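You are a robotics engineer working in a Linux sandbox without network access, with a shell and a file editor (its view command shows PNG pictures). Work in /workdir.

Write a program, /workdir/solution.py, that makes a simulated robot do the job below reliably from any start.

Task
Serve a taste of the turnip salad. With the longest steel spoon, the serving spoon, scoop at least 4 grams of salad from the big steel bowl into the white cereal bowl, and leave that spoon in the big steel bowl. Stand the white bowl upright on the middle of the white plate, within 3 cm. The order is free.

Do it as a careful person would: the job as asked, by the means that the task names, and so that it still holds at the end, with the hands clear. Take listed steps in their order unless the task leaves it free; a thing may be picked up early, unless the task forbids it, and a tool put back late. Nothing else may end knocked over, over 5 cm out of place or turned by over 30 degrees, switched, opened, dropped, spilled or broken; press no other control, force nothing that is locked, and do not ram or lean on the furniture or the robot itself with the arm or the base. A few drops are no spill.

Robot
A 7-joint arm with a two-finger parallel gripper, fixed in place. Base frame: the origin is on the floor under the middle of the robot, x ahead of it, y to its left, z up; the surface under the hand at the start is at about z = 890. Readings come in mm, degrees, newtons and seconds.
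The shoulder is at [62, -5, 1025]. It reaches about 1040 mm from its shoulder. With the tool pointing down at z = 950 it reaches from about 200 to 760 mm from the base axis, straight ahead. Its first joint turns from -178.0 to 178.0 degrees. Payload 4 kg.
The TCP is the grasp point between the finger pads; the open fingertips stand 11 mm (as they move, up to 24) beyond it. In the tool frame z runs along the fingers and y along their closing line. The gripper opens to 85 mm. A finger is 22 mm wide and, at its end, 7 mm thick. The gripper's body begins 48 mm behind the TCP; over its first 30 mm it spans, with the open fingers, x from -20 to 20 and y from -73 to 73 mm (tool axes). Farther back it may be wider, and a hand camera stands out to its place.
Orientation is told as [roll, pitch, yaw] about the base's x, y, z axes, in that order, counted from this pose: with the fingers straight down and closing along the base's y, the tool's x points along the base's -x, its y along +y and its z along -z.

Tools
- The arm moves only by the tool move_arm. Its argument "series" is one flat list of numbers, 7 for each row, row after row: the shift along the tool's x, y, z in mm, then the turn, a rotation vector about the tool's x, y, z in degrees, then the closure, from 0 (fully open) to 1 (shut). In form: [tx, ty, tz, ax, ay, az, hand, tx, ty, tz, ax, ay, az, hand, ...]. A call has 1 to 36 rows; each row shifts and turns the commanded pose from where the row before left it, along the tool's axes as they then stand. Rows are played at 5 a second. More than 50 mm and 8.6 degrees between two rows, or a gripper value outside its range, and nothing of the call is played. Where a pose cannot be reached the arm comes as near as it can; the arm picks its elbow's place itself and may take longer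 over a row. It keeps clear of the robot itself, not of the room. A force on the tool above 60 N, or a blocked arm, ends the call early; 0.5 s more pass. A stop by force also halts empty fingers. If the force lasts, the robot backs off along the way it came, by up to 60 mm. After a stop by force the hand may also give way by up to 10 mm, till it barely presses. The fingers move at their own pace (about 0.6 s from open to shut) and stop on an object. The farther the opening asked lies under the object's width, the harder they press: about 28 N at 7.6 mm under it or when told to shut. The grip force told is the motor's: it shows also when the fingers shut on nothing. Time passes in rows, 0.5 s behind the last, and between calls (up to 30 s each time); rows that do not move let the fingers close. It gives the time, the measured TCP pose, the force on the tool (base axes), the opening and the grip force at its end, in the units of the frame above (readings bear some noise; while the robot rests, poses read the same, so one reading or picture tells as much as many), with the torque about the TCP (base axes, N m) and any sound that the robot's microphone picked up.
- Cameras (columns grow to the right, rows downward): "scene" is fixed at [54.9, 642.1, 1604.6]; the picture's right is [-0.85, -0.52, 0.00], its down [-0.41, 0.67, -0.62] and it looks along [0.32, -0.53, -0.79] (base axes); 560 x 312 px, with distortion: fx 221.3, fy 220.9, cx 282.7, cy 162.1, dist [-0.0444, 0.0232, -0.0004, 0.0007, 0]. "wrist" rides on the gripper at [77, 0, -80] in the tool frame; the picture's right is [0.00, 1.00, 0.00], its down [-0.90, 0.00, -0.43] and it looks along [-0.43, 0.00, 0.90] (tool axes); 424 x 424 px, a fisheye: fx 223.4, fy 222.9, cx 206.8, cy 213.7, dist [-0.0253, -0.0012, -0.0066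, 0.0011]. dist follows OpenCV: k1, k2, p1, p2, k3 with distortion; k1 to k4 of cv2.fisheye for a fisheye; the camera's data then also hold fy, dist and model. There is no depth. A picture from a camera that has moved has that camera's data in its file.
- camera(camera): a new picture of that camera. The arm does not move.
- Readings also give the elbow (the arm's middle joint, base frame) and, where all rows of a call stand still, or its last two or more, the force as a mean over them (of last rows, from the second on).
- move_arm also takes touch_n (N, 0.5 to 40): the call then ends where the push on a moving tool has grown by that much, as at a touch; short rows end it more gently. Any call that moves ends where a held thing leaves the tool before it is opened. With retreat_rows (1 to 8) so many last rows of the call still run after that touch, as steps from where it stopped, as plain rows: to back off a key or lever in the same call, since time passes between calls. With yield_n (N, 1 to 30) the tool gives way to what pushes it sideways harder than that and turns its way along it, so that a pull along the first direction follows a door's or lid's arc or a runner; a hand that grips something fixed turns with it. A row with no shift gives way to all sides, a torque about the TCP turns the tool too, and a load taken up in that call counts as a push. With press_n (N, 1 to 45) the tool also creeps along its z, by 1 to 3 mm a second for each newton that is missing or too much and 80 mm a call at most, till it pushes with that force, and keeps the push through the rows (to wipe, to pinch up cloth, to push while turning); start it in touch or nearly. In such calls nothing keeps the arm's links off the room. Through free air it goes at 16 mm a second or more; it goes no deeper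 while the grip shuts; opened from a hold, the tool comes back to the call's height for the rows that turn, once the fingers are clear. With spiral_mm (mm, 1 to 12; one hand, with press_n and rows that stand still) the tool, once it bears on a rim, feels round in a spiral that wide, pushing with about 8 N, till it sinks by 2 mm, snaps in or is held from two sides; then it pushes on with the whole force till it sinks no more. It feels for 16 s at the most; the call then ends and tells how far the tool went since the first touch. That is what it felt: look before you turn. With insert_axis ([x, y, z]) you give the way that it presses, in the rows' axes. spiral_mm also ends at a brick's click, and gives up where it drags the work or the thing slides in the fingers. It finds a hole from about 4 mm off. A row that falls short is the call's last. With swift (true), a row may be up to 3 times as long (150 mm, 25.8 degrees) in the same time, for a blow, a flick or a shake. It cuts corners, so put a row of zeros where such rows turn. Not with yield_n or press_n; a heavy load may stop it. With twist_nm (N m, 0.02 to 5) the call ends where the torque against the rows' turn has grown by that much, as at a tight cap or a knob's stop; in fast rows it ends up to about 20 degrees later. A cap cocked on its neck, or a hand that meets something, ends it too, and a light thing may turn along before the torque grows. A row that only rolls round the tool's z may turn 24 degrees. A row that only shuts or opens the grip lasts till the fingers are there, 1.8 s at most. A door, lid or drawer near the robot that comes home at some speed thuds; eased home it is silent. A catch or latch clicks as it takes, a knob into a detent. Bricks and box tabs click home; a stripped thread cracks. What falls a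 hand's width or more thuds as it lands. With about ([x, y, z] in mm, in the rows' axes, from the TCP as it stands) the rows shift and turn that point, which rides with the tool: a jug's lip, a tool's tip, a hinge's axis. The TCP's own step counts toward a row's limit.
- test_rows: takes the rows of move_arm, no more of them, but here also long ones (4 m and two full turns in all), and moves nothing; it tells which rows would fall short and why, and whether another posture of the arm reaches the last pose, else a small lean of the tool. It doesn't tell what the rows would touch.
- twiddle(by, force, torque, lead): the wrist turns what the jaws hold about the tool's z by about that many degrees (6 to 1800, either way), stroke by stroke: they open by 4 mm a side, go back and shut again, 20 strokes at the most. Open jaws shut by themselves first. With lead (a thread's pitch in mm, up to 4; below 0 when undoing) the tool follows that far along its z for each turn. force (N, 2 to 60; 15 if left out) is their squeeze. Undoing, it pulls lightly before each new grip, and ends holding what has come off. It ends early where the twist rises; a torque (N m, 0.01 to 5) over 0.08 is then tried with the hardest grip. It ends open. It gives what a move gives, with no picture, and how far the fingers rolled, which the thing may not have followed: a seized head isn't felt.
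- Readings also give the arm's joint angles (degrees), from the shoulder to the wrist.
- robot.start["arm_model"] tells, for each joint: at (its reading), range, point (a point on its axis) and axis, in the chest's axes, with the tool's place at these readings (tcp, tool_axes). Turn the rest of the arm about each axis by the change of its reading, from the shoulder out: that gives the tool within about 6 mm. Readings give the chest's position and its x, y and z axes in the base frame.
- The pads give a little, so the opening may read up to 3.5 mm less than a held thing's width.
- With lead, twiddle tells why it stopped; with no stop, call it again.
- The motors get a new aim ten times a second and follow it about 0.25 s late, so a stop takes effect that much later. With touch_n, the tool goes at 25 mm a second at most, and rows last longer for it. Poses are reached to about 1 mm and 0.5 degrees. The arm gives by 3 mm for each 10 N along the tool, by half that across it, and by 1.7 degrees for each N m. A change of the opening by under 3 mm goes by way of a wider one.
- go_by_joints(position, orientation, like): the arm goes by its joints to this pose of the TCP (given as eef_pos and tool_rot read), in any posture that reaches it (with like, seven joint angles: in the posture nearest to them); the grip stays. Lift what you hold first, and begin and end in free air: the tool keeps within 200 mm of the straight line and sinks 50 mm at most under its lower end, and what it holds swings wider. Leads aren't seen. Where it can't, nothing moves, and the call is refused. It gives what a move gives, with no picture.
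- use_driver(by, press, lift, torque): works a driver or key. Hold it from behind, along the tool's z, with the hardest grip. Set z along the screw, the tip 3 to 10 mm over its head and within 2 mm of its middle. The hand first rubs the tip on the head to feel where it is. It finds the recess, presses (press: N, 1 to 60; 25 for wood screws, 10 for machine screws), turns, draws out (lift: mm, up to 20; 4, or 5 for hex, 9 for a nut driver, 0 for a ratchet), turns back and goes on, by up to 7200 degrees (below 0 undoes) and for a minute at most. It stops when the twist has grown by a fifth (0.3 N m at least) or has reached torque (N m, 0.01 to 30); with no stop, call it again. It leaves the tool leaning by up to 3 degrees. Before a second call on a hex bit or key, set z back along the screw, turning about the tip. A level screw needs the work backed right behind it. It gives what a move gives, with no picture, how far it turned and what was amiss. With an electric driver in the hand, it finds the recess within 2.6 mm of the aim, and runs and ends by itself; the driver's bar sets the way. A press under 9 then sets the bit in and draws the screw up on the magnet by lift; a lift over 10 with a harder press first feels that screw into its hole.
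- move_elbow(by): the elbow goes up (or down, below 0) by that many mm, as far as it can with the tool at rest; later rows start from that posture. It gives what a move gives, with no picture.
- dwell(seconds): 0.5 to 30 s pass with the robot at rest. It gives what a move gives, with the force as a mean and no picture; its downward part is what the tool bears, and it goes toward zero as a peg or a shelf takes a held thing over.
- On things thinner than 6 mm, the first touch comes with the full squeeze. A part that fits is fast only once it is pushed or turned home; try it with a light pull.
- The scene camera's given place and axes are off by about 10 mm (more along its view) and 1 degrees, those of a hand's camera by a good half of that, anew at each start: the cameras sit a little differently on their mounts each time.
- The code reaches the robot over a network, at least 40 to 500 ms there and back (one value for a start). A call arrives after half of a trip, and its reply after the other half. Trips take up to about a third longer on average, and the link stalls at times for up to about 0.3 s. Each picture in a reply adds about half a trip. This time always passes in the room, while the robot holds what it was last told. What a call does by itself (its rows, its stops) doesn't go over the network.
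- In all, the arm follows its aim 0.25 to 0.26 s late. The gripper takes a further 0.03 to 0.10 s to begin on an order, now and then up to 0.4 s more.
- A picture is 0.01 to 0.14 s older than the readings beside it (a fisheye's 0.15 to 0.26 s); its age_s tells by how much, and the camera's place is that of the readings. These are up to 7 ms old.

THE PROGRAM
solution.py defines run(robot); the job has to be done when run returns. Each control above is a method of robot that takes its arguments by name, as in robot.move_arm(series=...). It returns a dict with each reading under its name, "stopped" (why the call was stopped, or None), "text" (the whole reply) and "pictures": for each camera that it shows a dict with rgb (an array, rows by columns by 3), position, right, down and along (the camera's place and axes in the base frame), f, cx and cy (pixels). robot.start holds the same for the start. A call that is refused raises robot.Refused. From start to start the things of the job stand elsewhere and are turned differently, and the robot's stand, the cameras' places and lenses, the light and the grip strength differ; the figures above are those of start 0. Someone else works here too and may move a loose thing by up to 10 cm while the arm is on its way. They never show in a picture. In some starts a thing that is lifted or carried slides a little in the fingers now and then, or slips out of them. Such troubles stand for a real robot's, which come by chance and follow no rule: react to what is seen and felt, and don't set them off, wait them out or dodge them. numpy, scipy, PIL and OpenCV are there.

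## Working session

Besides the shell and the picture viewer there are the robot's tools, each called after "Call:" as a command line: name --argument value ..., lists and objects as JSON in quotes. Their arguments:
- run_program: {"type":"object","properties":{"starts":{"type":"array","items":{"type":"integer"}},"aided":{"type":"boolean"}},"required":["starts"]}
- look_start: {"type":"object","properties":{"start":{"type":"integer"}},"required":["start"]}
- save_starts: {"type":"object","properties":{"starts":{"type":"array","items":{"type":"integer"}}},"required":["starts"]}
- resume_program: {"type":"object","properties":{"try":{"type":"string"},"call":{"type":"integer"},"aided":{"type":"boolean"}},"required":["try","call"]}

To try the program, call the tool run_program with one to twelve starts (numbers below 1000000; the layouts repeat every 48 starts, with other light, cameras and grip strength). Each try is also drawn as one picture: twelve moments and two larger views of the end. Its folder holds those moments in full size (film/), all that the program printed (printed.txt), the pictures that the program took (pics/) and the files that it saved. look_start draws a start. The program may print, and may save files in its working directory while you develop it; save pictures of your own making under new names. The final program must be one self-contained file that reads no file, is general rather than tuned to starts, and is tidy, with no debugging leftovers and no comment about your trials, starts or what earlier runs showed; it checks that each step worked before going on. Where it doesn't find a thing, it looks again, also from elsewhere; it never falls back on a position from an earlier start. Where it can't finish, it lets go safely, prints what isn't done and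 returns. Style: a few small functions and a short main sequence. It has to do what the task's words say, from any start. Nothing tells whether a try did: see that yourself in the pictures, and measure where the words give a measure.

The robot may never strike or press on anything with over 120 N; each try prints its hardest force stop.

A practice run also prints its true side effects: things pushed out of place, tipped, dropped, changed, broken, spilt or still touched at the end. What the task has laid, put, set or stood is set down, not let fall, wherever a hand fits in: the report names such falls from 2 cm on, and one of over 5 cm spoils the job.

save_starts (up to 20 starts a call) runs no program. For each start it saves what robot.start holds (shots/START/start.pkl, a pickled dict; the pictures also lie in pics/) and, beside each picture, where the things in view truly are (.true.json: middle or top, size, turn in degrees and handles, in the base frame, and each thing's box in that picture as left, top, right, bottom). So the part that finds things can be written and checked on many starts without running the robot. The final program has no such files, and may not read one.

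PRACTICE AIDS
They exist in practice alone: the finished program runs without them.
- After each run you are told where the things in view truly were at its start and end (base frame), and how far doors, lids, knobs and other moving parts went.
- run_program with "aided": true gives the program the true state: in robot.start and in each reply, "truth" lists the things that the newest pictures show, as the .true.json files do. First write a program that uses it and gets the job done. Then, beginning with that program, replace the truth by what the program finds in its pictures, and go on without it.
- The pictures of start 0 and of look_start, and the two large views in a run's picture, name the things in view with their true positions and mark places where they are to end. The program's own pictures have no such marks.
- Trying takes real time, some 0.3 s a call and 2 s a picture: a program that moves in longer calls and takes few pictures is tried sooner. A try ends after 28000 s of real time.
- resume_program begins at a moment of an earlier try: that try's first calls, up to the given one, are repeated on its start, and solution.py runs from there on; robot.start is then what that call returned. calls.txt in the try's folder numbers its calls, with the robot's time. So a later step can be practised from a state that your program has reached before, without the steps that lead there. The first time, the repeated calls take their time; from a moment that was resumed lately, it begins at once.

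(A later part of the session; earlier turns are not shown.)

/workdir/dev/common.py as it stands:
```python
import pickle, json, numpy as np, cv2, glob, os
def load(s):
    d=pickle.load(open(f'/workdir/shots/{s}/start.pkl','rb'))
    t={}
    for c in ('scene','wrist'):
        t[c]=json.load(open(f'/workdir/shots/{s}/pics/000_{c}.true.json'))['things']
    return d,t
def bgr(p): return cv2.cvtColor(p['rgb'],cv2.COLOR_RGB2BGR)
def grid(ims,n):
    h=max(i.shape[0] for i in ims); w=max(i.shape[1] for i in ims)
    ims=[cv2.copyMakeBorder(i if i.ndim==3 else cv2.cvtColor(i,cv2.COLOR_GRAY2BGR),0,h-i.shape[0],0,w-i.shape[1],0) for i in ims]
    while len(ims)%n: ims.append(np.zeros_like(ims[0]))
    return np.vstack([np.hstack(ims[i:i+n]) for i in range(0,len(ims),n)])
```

View /workdir/dev/out/scene0.png

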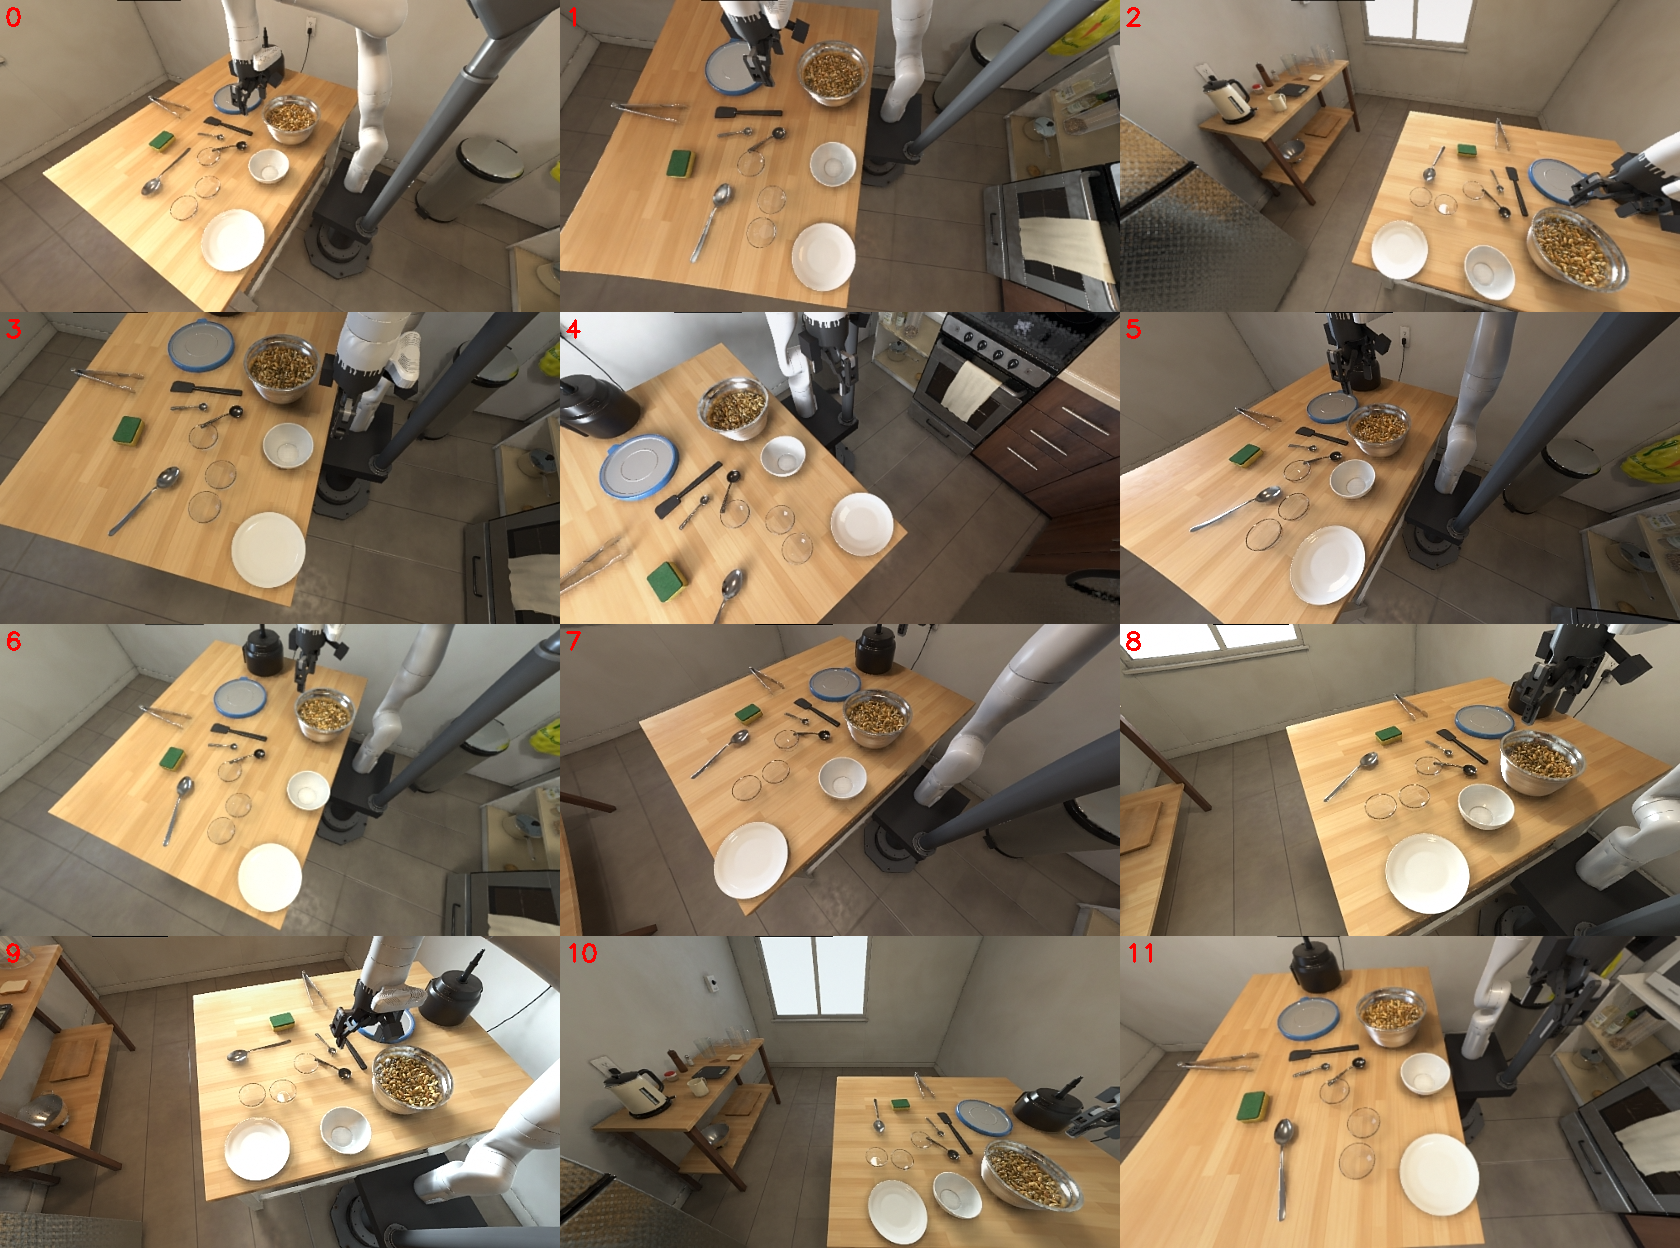

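View /workdir/dev/out/wrist0.png

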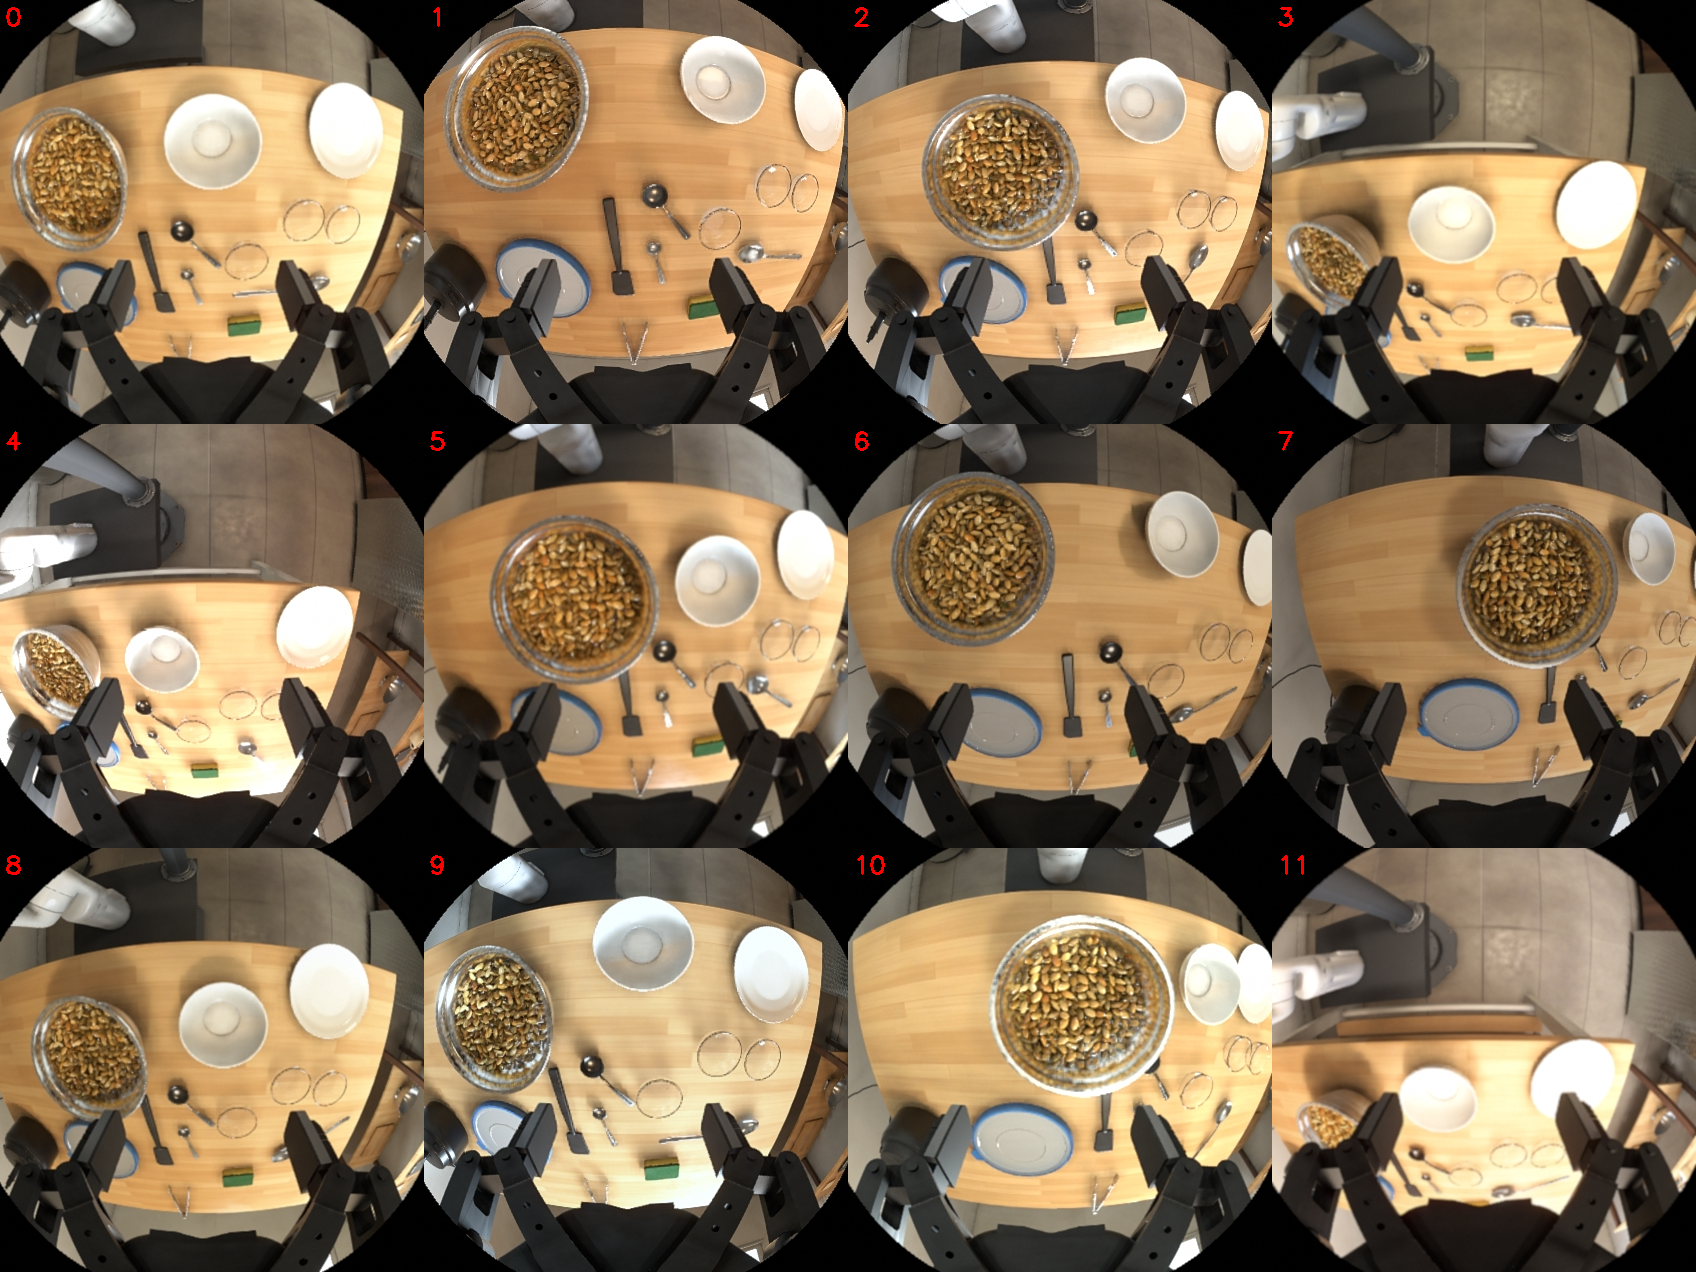

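View /workdir/dev/out/scene1.png

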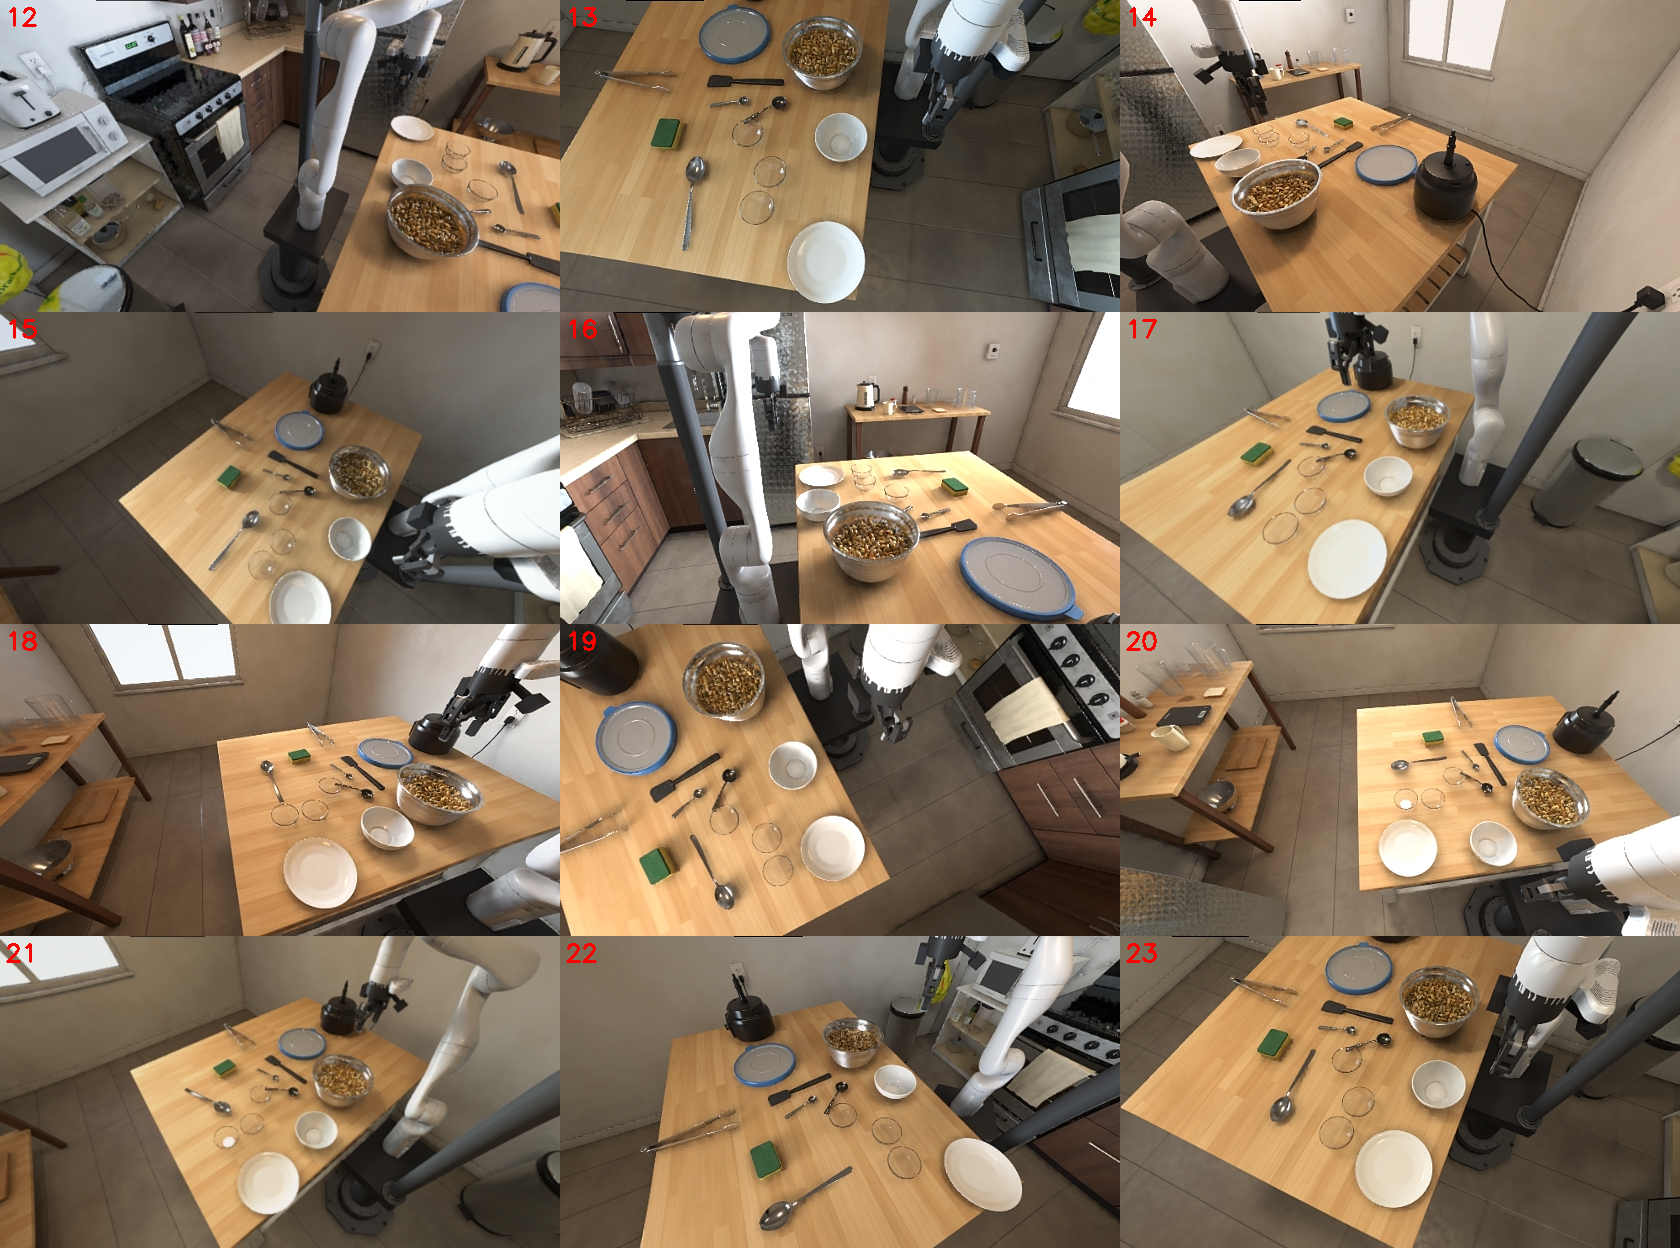

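View /workdir/dev/out/wrist1.png

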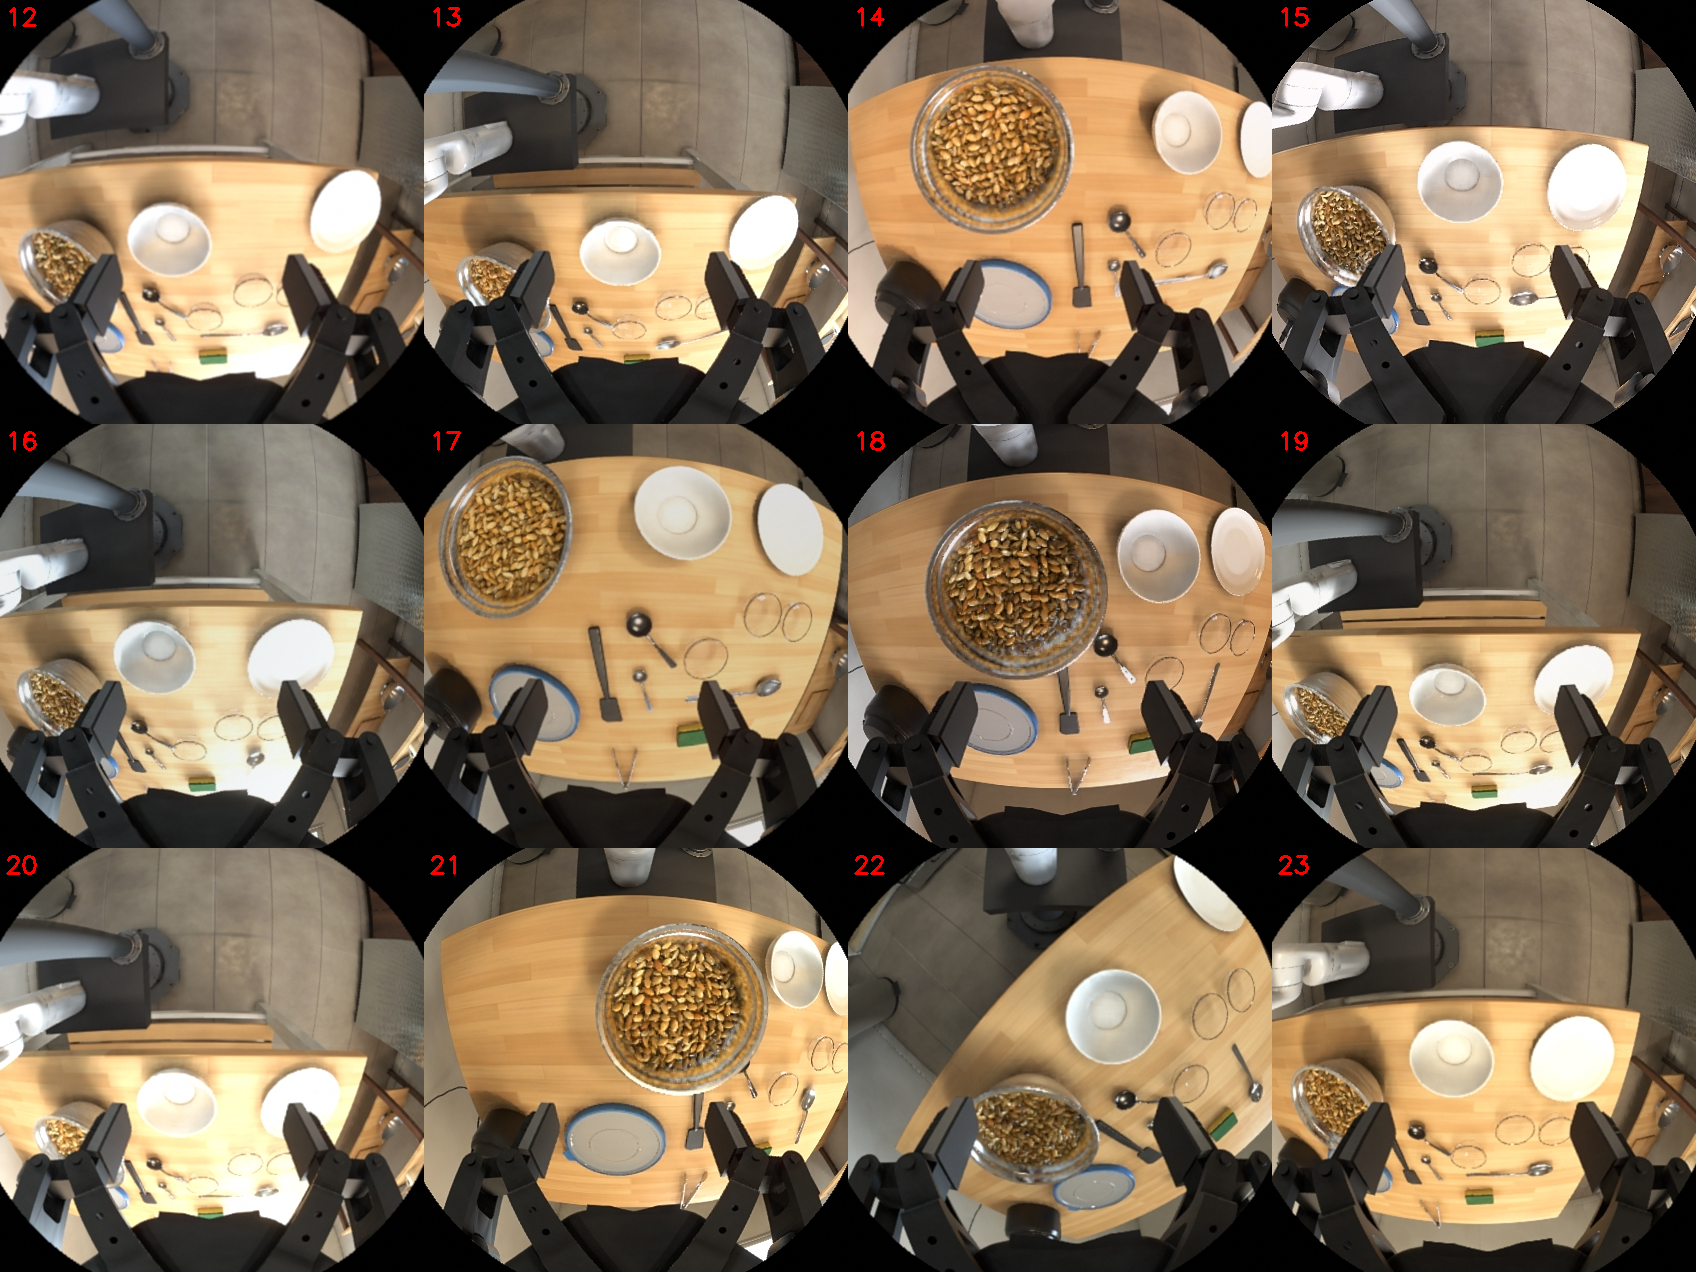

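Call:
save_starts --starts '[36,37,38,39,40,41,42,43,44,45,46,47]'

```text
shots/36: start.pkl, pics/000_scene.true.json, pics/000_wrist.true.json
shots/37: start.pkl, pics/000_scene.true.json, pics/000_wrist.true.json
shots/38: start.pkl, pics/000_scene.true.json, pics/000_wrist.true.json
shots/39: start.pkl, pics/000_scene.true.json, pics/000_wrist.true.json
shots/40: start.pkl, pics/000_scene.true.json, pics/000_wrist.true.json
shots/41: start.pkl, pics/000_scene.true.json, pics/000_wrist.true.json
shots/42: start.pkl, pics/000_scene.true.json, pics/000_wrist.true.json
shots/43: start.pkl, pics/000_scene.true.json, pics/000_wrist.true.json
shots/44: start.pkl, pics/000_scene.true.json, pics/000_wrist.true.json
shots/45: start.pkl, pics/000_scene.true.json, pics/000_wrist.true.json
shots/46: start.pkl, pics/000_scene.true.json, pics/000_wrist.true.json
shots/47: start.pkl, pics/000_scene.true.json, pics/000_wrist.true.json
```

```bash
cd /workdir/dev; python3 -c "
from common import *
for s in range(48):
    d,t=load(s)
    th={x['name']:x for x in t['wrist']+t['scene']}
    o=''
    for n in ['serving spoon','steel salad bowl','cereal bowl','side plate']:
        x=th.get(n)
        o+=' %s'%(x and [int(v) for v in x['centre'][:2]],)
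        if n=='serving spoon' and x:
            h=np.array(x['handles'][0]); o+=' yaw %4d hr %d'%(x['yaw'],np.hypot(h[0]-62,h[1]))
    print(s,o, 'J1 %d J3 %d'%(d['joint angles'][0],d['joint angles'][2]), sorted(set(th)-{'serving spoon','steel salad bowl','cereal bowl','side plate','measuring tablespoon', 'small glass prep bowl', 'black spatula', 'measuring teaspoon'}) or '')
ims=[]
for s in range(36,48):
    d,t=load(s); im=bgr(d['pictures']['scene']); cv2.putText(im,str(s),(5,25),0,0.8,(0,0,255),2); ims.append(im)
cv2.imwrite(f'out/scene3.png',grid(ims,3))
"
```

```text
0  [720, 430] yaw   98 hr 770 [403, -6] [358, 236] [315, 513] J1 25 J3 -10 
1  [653, 568] yaw -102 hr 850 [318, 10] [272, 330] [263, 618] J1 6 J3 -30 
2  [700, 486] yaw  167 hr 826 [368, 28] [243, 269] [257, 559] J1 20 J3 -2 
3  [657, 544] yaw -117 hr 841 [368, 28] [283, 287] [265, 584] J1 71 J3 0 
4  [750, 521] yaw -149 hr 900 [336, 6] [316, 256] [265, 592] J1 71 J3 -1 
5  [636, 503] yaw -122 hr 798 [368, 28] [340, 255] [263, 495] J1 15 J3 -6 
6  [669, 565] yaw  -75 hr 847 [302, -6] [246, 330] [260, 636] J1 20 J3 0 
7  [698, 524] yaw  -78 hr 842 [368, 28] [275, 281] [279, 623] J1 13 J3 26 
8  [661, 548] yaw  -61 hr 820 [368, 28] [320, 270] [251, 496] J1 47 J3 1 
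9  [685, 458] yaw  100 hr 757 [368, 28] [264, 274] [290, 540] J1 36 J3 -2 
10  [746, 479] yaw  177 hr 865 [368, 28] [310, 270] [277, 474] J1 104 J3 72 
11  [723, 519] yaw  -79 hr 858 [418, 28] [320, 270] [309, 553] J1 77 J3 2 
12  [720, 430] yaw   98 hr 770 [418, 28] [353, 248] [318, 625] J1 67 J3 4 
13  [668, 580] yaw  -80 hr 859 [368, 78] [271, 344] [261, 677] J1 88 J3 5 
14  [670, 430] yaw   98 hr 728 [333, -47] [295, 284] [268, 566] J1 -57 J3 -84 
15  [607, 519] yaw  -90 hr 778 [368, 28] [268, 268] [290, 540] J1 61 J3 0 
16  [734, 505] yaw -180 hr 870 [368, 28] [251, 263] [290, 540] J1 81 J3 3 
17  [670, 480] yaw   98 hr 756 [312, 20] [287, 292] [268, 545] J1 21 J3 -14 
18  [688, 506] yaw    1 hr 775 [368, 28] [312, 249] [270, 484] J1 114 J3 83 
19  [670, 480] yaw   98 hr 756 [349, -6] [282, 309] [290, 590] J1 89 J3 1 
20  [670, 480] yaw   98 hr 756 [368, 78] [248, 315] [290, 590] J1 87 J3 0 
21  [700, 547] yaw -160 hr 875 [368, 78] [275, 309] [251, 544] J1 115 J3 65 
22  [527, 569] yaw   52 hr 697 [594, -3] [389, 134] [97, 359] J1 112 J3 78 
23  [670, 430] yaw   98 hr 728 [368, 28] [266, 288] [290, 540] J1 72 J3 0 
24  [662, 552] yaw  -97 hr 843 [339, -71] [280, 282] [290, 540] J1 52 J3 2 
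25  [796, 512] yaw -171 hr 928 [368, 28] [288, 276] [290, 540] J1 75 J3 1 
26  [690, 448] yaw  176 hr 800 [302, -33] [244, 216] [290, 490] J1 17 J3 0 
27  [767, 506] yaw -157 hr 904 [368, 28] [320, 270] [263, 490] J1 73 J3 0 
28  [670, 380] yaw   98 hr 702 [368, -22] [320, 220] [258, 495] J1 65 J3 0 
29  [729, 498] yaw  -27 hr 816 [397, -19] [370, 270] [303, 475] J1 68 J3 2 
30  [794, 450] yaw  176 hr 889 [368, -22] [286, 225] [256, 464] J1 81 J3 1 
31  [774, 442] yaw -156 hr 874 [418, -22] [341, 219] [317, 520] J1 14 J3 -2 
32  [670, 480] yaw   98 hr 756 [317, -13] [265, 321] [247, 539] J1 7 J3 17 
33  [647, 496] yaw  -81 hr 786 [368, -22] [263, 234] [274, 550] J1 67 J3 2 
34  [670, 380] yaw   98 hr 702 [368, -22] [279, 208] [290, 490] J1 126 J3 75 
35  [716, 457] yaw   85 hr 774 [368, 28] [275, 263] [261, 601] J1 114 J3 79 
36  [676, 464] yaw  169 hr 795 [340, -42] [234, 256] [246, 503] J1 8 J3 -30 
37  [781, 501] yaw -106 hr 905 [418, -22] [302, 244] [340, 490] J1 16 J3 -16 
38  [709, 397] yaw   88 hr 739 [329, -65] [275, 287] [277, 510] J1 23 J3 46 
39  [702, 394] yaw   96 hr 736 [346, -110] [265, 246] [281, 546] J1 32 J3 0 
40  [554, -761] yaw -177 hr 925 [28, -368] [270, -320] [595, -272] J1 -29 J3 26 
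41  [644, 574] yaw  -91 hr 844 [310, 9] [247, 326] [258, 559] J1 119 J3 65 
42  [485, 668] yaw  -85 hr 820 [523, -3] [330, 127] [100, 252] J1 25 J3 -11 
43  [824, -123] yaw   35 hr 745 [315, -205] [435, 15] [619, 250] J1 0 J3 19 
44  [725, 482] yaw -160 hr 855 [368, 28] [248, 275] [268, 542] J1 106 J3 73 
45  [763, 493] yaw  171 hr 884 [368, 28] [292, 268] [290, 540] J1 114 J3 84 
46  [710, 525] yaw  -94 hr 860 [368, 28] [258, 249] [260, 483] J1 38 J3 -5 
47  [670, 507] yaw  -78 hr 809 [344, -83] [276, 167] [280, 624] J1 25 J3 -9 
```

View /workdir/dev/out/scene3.png

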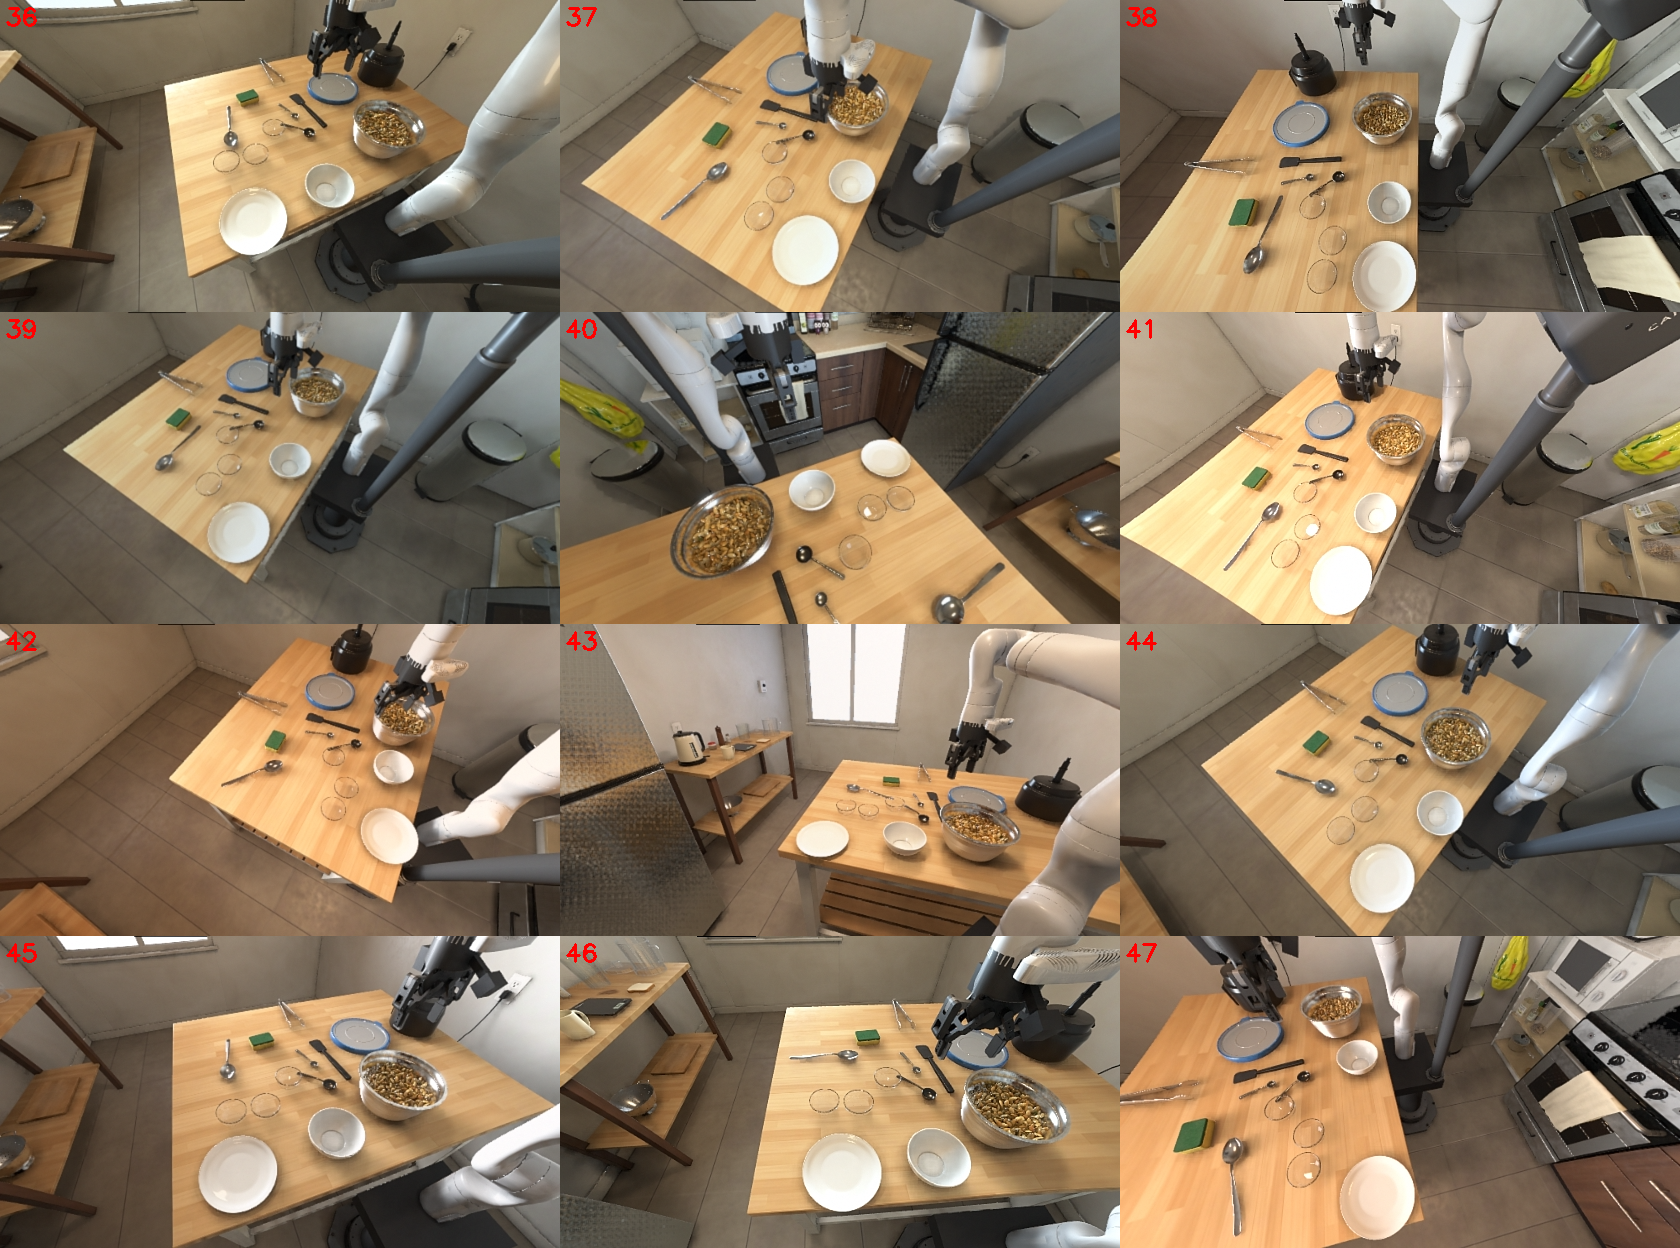

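```bash
cd /workdir/dev; cat > lib0.py <<'E'
import numpy as np, cv2, pickle
from scipy.spatial.transform import Rotation as Rot
DOWN=np.diag([-1.,1.,-1.]); UP=np.array([0,0,1.])
def unit(v): v=np.asarray(v,float); return v/np.linalg.norm(v)
def rot(axis,deg): return Rot.from_rotvec(unit(axis)*np.radians(deg)).as_matrix()
def heading(deg): return np.array([np.cos(np.radians(deg)),np.sin(np.radians(deg)),0])
def frame(z,x):
    z=unit(z); x=unit(x-np.dot(x,z)*z); return np.column_stack([x,np.cross(z,x),z])
def R_of(rpy): return Rot.from_euler('xyz',rpy,degrees=True).as_matrix()@DOWN
def rpy_of(R): return Rot.from_matrix(R@DOWN).as_euler('xyz',degrees=True)
class Arm:
    def __init__(s,robot):
        s.robot=robot; s.last=robot.start; s.hand=0.; s.log=[]
    @property
    def p(s): return np.array(s.last['eef_pos'],float)
    @property
    def R(s): return R_of(s.last['tool_rot'])
    def note(s,r,tag=''):
        s.last=r; s.log.append((tag,r))
        print(tag,'t',r['time_s'],r['eef_pos'],r['tool_rot'],'F',r['force'],'M',r['moment'],'op',r['opening'],r['gripper_force'],'q',r['joint angles'],r['stopped'] or '',list(r.get('pictures',{})))
        return r
    def rows(s,poses,mm=35,deg=7,hand=None):
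        p,R=s.p,s.R; out=[]
        hand=s.hand if hand is None else hand
        for p1,R1 in poses:
            w=Rot.from_matrix(R.T@R1).as_rotvec()
            n=max(1,int(np.ceil(max(np.linalg.norm(p1-p)/mm,np.degrees(np.linalg.norm(w))/deg))))
            d=(p1-p)/n
            for i in range(n):
                out.append([*(R.T@d),*np.degrees(w/n),hand]); R=R@Rot.from_rotvec(w/n).as_matrix()
            p=p1
        return out
    def go(s,poses,mm=35,deg=7,hand=None,tag='',rest=1,**kw):
        rows=s.rows(poses,mm,deg,hand)
        if hand is not None: s.hand=hand
        rows+=[[0]*6+[s.hand]]*rest
        for i in range(0,len(rows),36):
            r=s.note(s.robot.move_arm(series=[float(v) for row in rows[i:i+36] for v in row],**kw),tag)
            if r['stopped']: break
        return r
    def jump(s,p,R,tag='',**kw):
        return s.note(s.robot.go_by_joints(position=[float(v) for v in p],orientation=[float(v) for v in rpy_of(R)],**kw),tag)
    def pic(s,cam='wrist',tag=''):
        r=s.robot.camera(camera=cam); s.log.append((tag,r)); return r
    def save(s): pickle.dump(s.log,open('log.pkl','wb'))
def truth(r,name):
    return next((t for t in r.get('truth',[]) if t['name']==name),None)
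CAM=np.array([77,0,-80.])
def view_pose(target,dist,az,elev):
    "camera axis through target, looking along azimuth az, elev below horizontal; camera on top"
    a=heading(az)*np.cos(np.radians(elev))-UP*np.sin(np.radians(elev))
    up=heading(az)*np.sin(np.radians(elev))+UP*np.cos(np.radians(elev))
    C=frame(a,up); R=C@rot([0,1,0],25.4)
    return target-dist*a-R@CAM,R
E
cat > e1.py <<'E'
def run(robot):
    a=Arm(robot)
    try:
        print(robot.start.keys()); print(robot.start['truth'])
        sp=truth(robot.start,'serving spoon'); c=np.array(sp['centre'])
        big=np.array(truth(robot.start,'steel salad bowl')['centre']); wb=np.array(truth(robot.start,'cereal bowl')['centre'])
        def vp(t,d,az,el):
            aa=heading(az)*np.cos(np.radians(el))-UP*np.sin(np.radians(el))
            up=-heading(az)*np.sin(np.radians(el))-UP*np.cos(np.radians(el))
            R=frame(aa,up)@rot([0,1,0],25.4)
            return t-d*aa-R@CAM,R
        r=a.go([vp(c,300,8,60)],tag='spoon1'); print(r['text']); print(r.keys())
        r=a.pic(); print(r['text'],r.keys())
        a.go([vp(c,200,8,55)],tag='spoon2')
        a.go([(a.p+UP*200,a.R)])
        a.go([vp(big+UP*30,210,0,90)],tag='big')
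        a.go([vp(big+UP*30,210,0,60)],tag='big2')
        a.go([(a.p+UP*50,a.R)])
        a.go([vp(wb,230,20,90)],tag='white')
        a.go([vp(wb,230,20,60)],tag='white2')
        a.go([(a.p+UP*100,a.R)])
        print(robot.test_rows(series=[float(v) for row in a.rows([(np.array([900,500,1000.]),DOWN)]) for v in row]))
        r=robot.dwell(seconds=5); print(r['text'])
    finally: a.save()
E
cat lib0.py e1.py > ../solution.py
```

```text
(no output)
```

Call:
run_program --starts '[23]' --aided true

```text
start 23: the program ran to its end; ended at 28 s after 12 calls; force stops 0; side effects: none; picture: runs/004_start23/film.png
truly, at the start (base frame, mm): serving spoon middle [670.0, 430.0, 901.0], turned 98.0 degrees; steel salad bowl middle [368.0, 28.0, 953.0], turned 90.0 degrees; cereal bowl middle [266.0, 288.0, 924.0], turned 102.0 degrees; side plate middle [290.0, 540.0, 900.0], turned 90.0 degrees; small glass prep bowl middle [453.0, 420.0, 913.0], turned 90.0 degrees
truly, at the end (base frame, mm): serving spoon middle [670.0, 430.0, 901.0], turned 98.0 degrees; steel salad bowl middle [368.0, 28.0, 953.0], turned 90.0 degrees; cereal bowl middle [266.0, 288.0, 924.0], turned 102.0 degrees; side plate middle [290.0, 540.0, 900.0], turned 90.0 degrees; small glass prep bowl middle [453.0, 420.0, 913.0], turned 90.0 degrees; measuring tablespoon middle [532.0, 213.0, 900.0], turned 38.0 degrees; small glass prep bowl middle [549.0, 311.0, 913.0], turned 170.0 degrees; small glass prep bowl middle [464.0, 523.0, 913.0], turned 130.0 degrees
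 F [0.3, -0.1, 0.3] M [-0.01, -0.01, 0.01] op 85.2 0.1 q [28.0, 30.3, -26.3, 74.7, -0.8, 99.2, 146.3]  []
white2 t 20.3 [236.9, 275.1, 1052.2] [0.0, -4.6, 19.7] F [-0.8, 0.1, 0.2] M [0.02, 0.02, 0.01] op 85.2 0.1 q [30.2, 1.7, -30.3, 104.2, 4.2, 70.9, 138.0]  []
 t 21.9 [238.5, 275.0, 1153.2] [0.0, -4.6, 19.8] F [-0.2, 0.5, -0.6] M [-0.04, 0.0, -0.01] op 85.2 0.0 q [29.6, 0.0, -29.6, 87.1, 2.9, 89.4, 140.6]  []
{'stopped': None, 'text': 'would fall short: row 12, 13, 14, 15, 16, 17, 18, 19, 20, 21 (row 12: joint 4, 6 at its end (1 is at the shoulder); short by 34.0 mm and 1.0 degrees; no clear posture reaches the last pose from here)', 'would fall short': 'row 12, 13, 14, 15, 16, 17, 18, 19, 20, 21 (row 12: joint 4, 6 at its end (1 is at the shoulder); short by 34.0 mm and 1.0 degrees; no clear posture reaches the last pose from here)', 'truth': [{'name': 'serving spoon', 'centre': [670.0, 430.0, 901.0], 'size': [268.0, 57.0, 21.0], 'yaw': 98.0, 'tilt': 0, 'foot_top_z': [890.0, 912.0], 'handles': [[675.0, 393.0, 900.0]]}, {'name': 'steel salad bowl', 'centre': [368.0, 28.0, 953.0], 'size': [244.0, 242.0, 126.0], 'yaw': 90.0, 'tilt': 0, 'foot_top_z': [890.0, 1016.0]}, {'name': 'cereal bowl', 'centre': [266.0, 288.0, 924.0], 'size': [150.0, 148.0, 68.0], 'yaw': 102.0, 'tilt': 0, 'foot_top_z': [890.0, 958.0]}, {'name': 'side plate', 'centre': [290.0, 540.0, 900.0], 'size': [200.0, 197.0, 20.0], 'yaw': 90.0, 'tilt': 0, 'foot_top_z': [890.0, 910.0]}, {'name': 'small glass prep bowl', 'centre': [453.0, 420.0, 913.0], 'size': [91.0, 87.0, 47.0], 'yaw': 90.0, 'tilt': 0, 'foot_top_z': [890.0, 937.0]}, {'name': 'measuring tablespoon', 'centre': [532.0, 213.0, 900.0], 'size': [154.0, 46.0, 22.0], 'yaw': 38.0, 'tilt': 0, 'foot_top_z': [889.0, 911.0], 'handles': [[556.0, 232.0, 901.0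]]}, {'name': 'small glass prep bowl', 'centre': [549.0, 311.0, 913.0], 'size': [91.0, 87.0, 47.0], 'yaw': 170.0, 'tilt': 0, 'foot_top_z': [890.0, 937.0]}, {'name': 'small glass prep bowl', 'centre': [464.0, 523.0, 913.0], 'size': [91.0, 87.0, 47.0], 'yaw': 130.0, 'tilt': 0, 'foot_top_z': [890.0, 937.0]}], 'pictures': {}}
time_s: 27.9
eef_pos: [238.5, 274.9, 1153.1]
tool_rot: [0.0, -4.6, 19.7]
force: [-0.7, -1.3, 0.2]
mean force: [0.07, 0.04, -0.07]
moment: [-0.01, 0.0, 0.02]
opening: 85.2
gripper_force: 0.1
joint angles: [29.6, 0.1, -29.6, 87.0, 2.9, 89.4, 140.5]
elbow: [63.0, -5.6, 1444.5]
chest position: [-0.0, 0.0, 1024.7]
chest axes: [[1.0, 0.0, 0.0], [0.0, 1.0, 0.0], [0.0, 0.0, 1.0]]
```

```bash
cd /workdir/runs/004_start23; ls -R . | head -40; cat calls.txt | cut -c1-200; cut -c1-260 printed.txt | head -60
```

```text
.:
calls.txt
film
film.png
log.pkl
pics
printed.txt
solution.py

./film:
00_0s.png
01_0s.png
02_6s.png
03_6s.png
04_12s.png
05_12s.png
06_18s.png
07_18s.png
08_28s.png
09_28s.png
10_28s.png
11_28s.png

./pics:
000_scene.json
000_scene.png
000_wrist.json
000_wrist.png
002_wrist.json
002_wrist.png
1 3.8 s move_arm
2 4.0 s camera
3 5.9 s move_arm
4 7.8 s move_arm
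5 12.0 s move_arm
6 14.1 s move_arm
7 15.4 s move_arm
8 18.3 s move_arm
9 20.3 s move_arm
10 21.9 s move_arm
11 22.1 s test_rows
12 27.9 s dwell
dict_keys(['stopped', 'text', 'time_s', 'eef_pos', 'tool_rot', 'force', 'moment', 'opening', 'gripper_force', 'joint angles', 'elbow', 'chest position', 'chest axes', 'truth', 'pictures', 'arm_model'])
[{'name': 'serving spoon', 'centre': [670.0, 430.0, 901.0], 'size': [268.0, 57.0, 21.0], 'yaw': 98.0, 'tilt': 0, 'foot_top_z': [890.0, 912.0], 'handles': [[675.0, 393.0, 900.0]]}, {'name': 'steel salad bowl', 'centre': [368.0, 28.0, 953.0], 'size': [244.0, 242
spoon1 t 3.8 [555.5, 409.5, 1104.1] [0.1, -4.1, 7.0] F [0.4, 0.0, -0.1] M [-0.03, -0.01, -0.03] op 85.2 0.0 q [40.7, 56.5, 5.2, 3.7, -2.6, 116.4, 147.8]  []
time_s: 3.8
eef_pos: [555.5, 409.5, 1104.1]
tool_rot: [0.1, -4.1, 7.0]
force: [0.4, 0.0, -0.1]
moment: [-0.03, -0.01, -0.03]
opening: 85.2
gripper_force: 0.0
joint angles: [40.7, 56.5, 5.2, 3.7, -2.6, 116.4, 147.8]
elbow: [329.2, 227.3, 1257.4]
out of reach, approached as far as the arm can: row 13 (row 13: joint 4, 6 at its end (1 is at the shoulder); short by 19.0 mm and 0.0 degrees)
joints allow a turn about the tool's z of: [320.0, -20.0]
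chest position: [-0.0, 0.0, 1024.7]
chest axes: [[1.0, 0.0, 0.0], [0.0, 1.0, 0.0], [0.0, 0.0, 1.0]]
dict_keys(['stopped', 'text', 'time_s', 'eef_pos', 'tool_rot', 'force', 'moment', 'opening', 'gripper_force', 'joint angles', 'elbow', 'out of reach, approached as far as the arm can', "joints allow a turn about the tool's z of", 'chest position', 'chest axes'
taken dict_keys(['stopped', 'text', 'taken', 'truth', 'pictures'])
spoon2 t 5.9 [645.4, 428.9, 995.4] [-0.1, -9.6, 8.1] F [-1.3, -0.3, -0.1] M [-0.02, 0.01, -0.02] op 85.2 0.0 q [38.4, 66.3, 6.8, 3.7, -1.6, 101.7, 151.5]  []
 t 7.8 [644.2, 428.0, 1006.6] [-0.1, -10.1, 8.1] F [0.0, 0.7, 0.4] M [-0.04, 0.01, 0.03] op 85.2 0.0 q [38.5, 65.9, 9.5, 2.4, -4.1, 102.9, 151.5]  []
big t 12.0 [402.8, 24.8, 1086.7] [0.4, 25.5, 0.2] F [0.6, -0.3, -0.4] M [-0.02, 0.01, 0.0] op 85.2 0.1 q [-0.7, 23.4, -5.2, 75.0, -0.2, 107.2, 175.5]  []
big2 t 14.1 [347.1, 28.5, 1090.6] [-0.2, -4.8, 0.3] F [0.6, 0.2, 0.0] M [0.01, 0.0, 0.0] op 85.2 0.0 q [-1.7, -6.4, -6.8, 104.4, -0.2, 77.3, 175.2]  []
 t 15.4 [346.8, 30.8, 1140.8] [-0.2, -4.7, 0.3] F [0.1, -0.8, 0.6] M [0.0, 0.0, 0.0] op 85.2 0.1 q [-1.2, -6.8, -6.6, 95.5, -0.2, 86.6, 174.9]  []
white t 18.3 [299.3, 300.5, 1046.1] [0.0, 25.4, 19.8] F [0.3, -0.1, 0.3] M [-0.01, -0.01, 0.01] op 85.2 0.1 q [28.0, 30.3, -26.3, 74.7, -0.8, 99.2, 146.3]  []
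white2 t 20.3 [236.9, 275.1, 1052.2] [0.0, -4.6, 19.7] F [-0.8, 0.1, 0.2] M [0.02, 0.02, 0.01] op 85.2 0.1 q [30.2, 1.7, -30.3, 104.2, 4.2, 70.9, 138.0]  []
 t 21.9 [238.5, 275.0, 1153.2] [0.0, -4.6, 19.8] F [-0.2, 0.5, -0.6] M [-0.04, 0.0, -0.01] op 85.2 0.0 q [29.6, 0.0, -29.6, 87.1, 2.9, 89.4, 140.6]  []
{'stopped': None, 'text': 'would fall short: row 12, 13, 14, 15, 16, 17, 18, 19, 20, 21 (row 12: joint 4, 6 at its end (1 is at the shoulder); short by 34.0 mm and 1.0 degrees; no clear posture reaches the last pose from here)', 'would fall short': 'row 12, 13
time_s: 27.9
eef_pos: [238.5, 274.9, 1153.1]
tool_rot: [0.0, -4.6, 19.7]
force: [-0.7, -1.3, 0.2]
mean force: [0.07, 0.04, -0.07]
moment: [-0.01, 0.0, 0.02]
opening: 85.2
gripper_force: 0.1
joint angles: [29.6, 0.1, -29.6, 87.0, 2.9, 89.4, 140.5]
elbow: [63.0, -5.6, 1444.5]
chest position: [-0.0, 0.0, 1024.7]
chest axes: [[1.0, 0.0, 0.0], [0.0, 1.0, 0.0], [0.0, 0.0, 1.0]]
```

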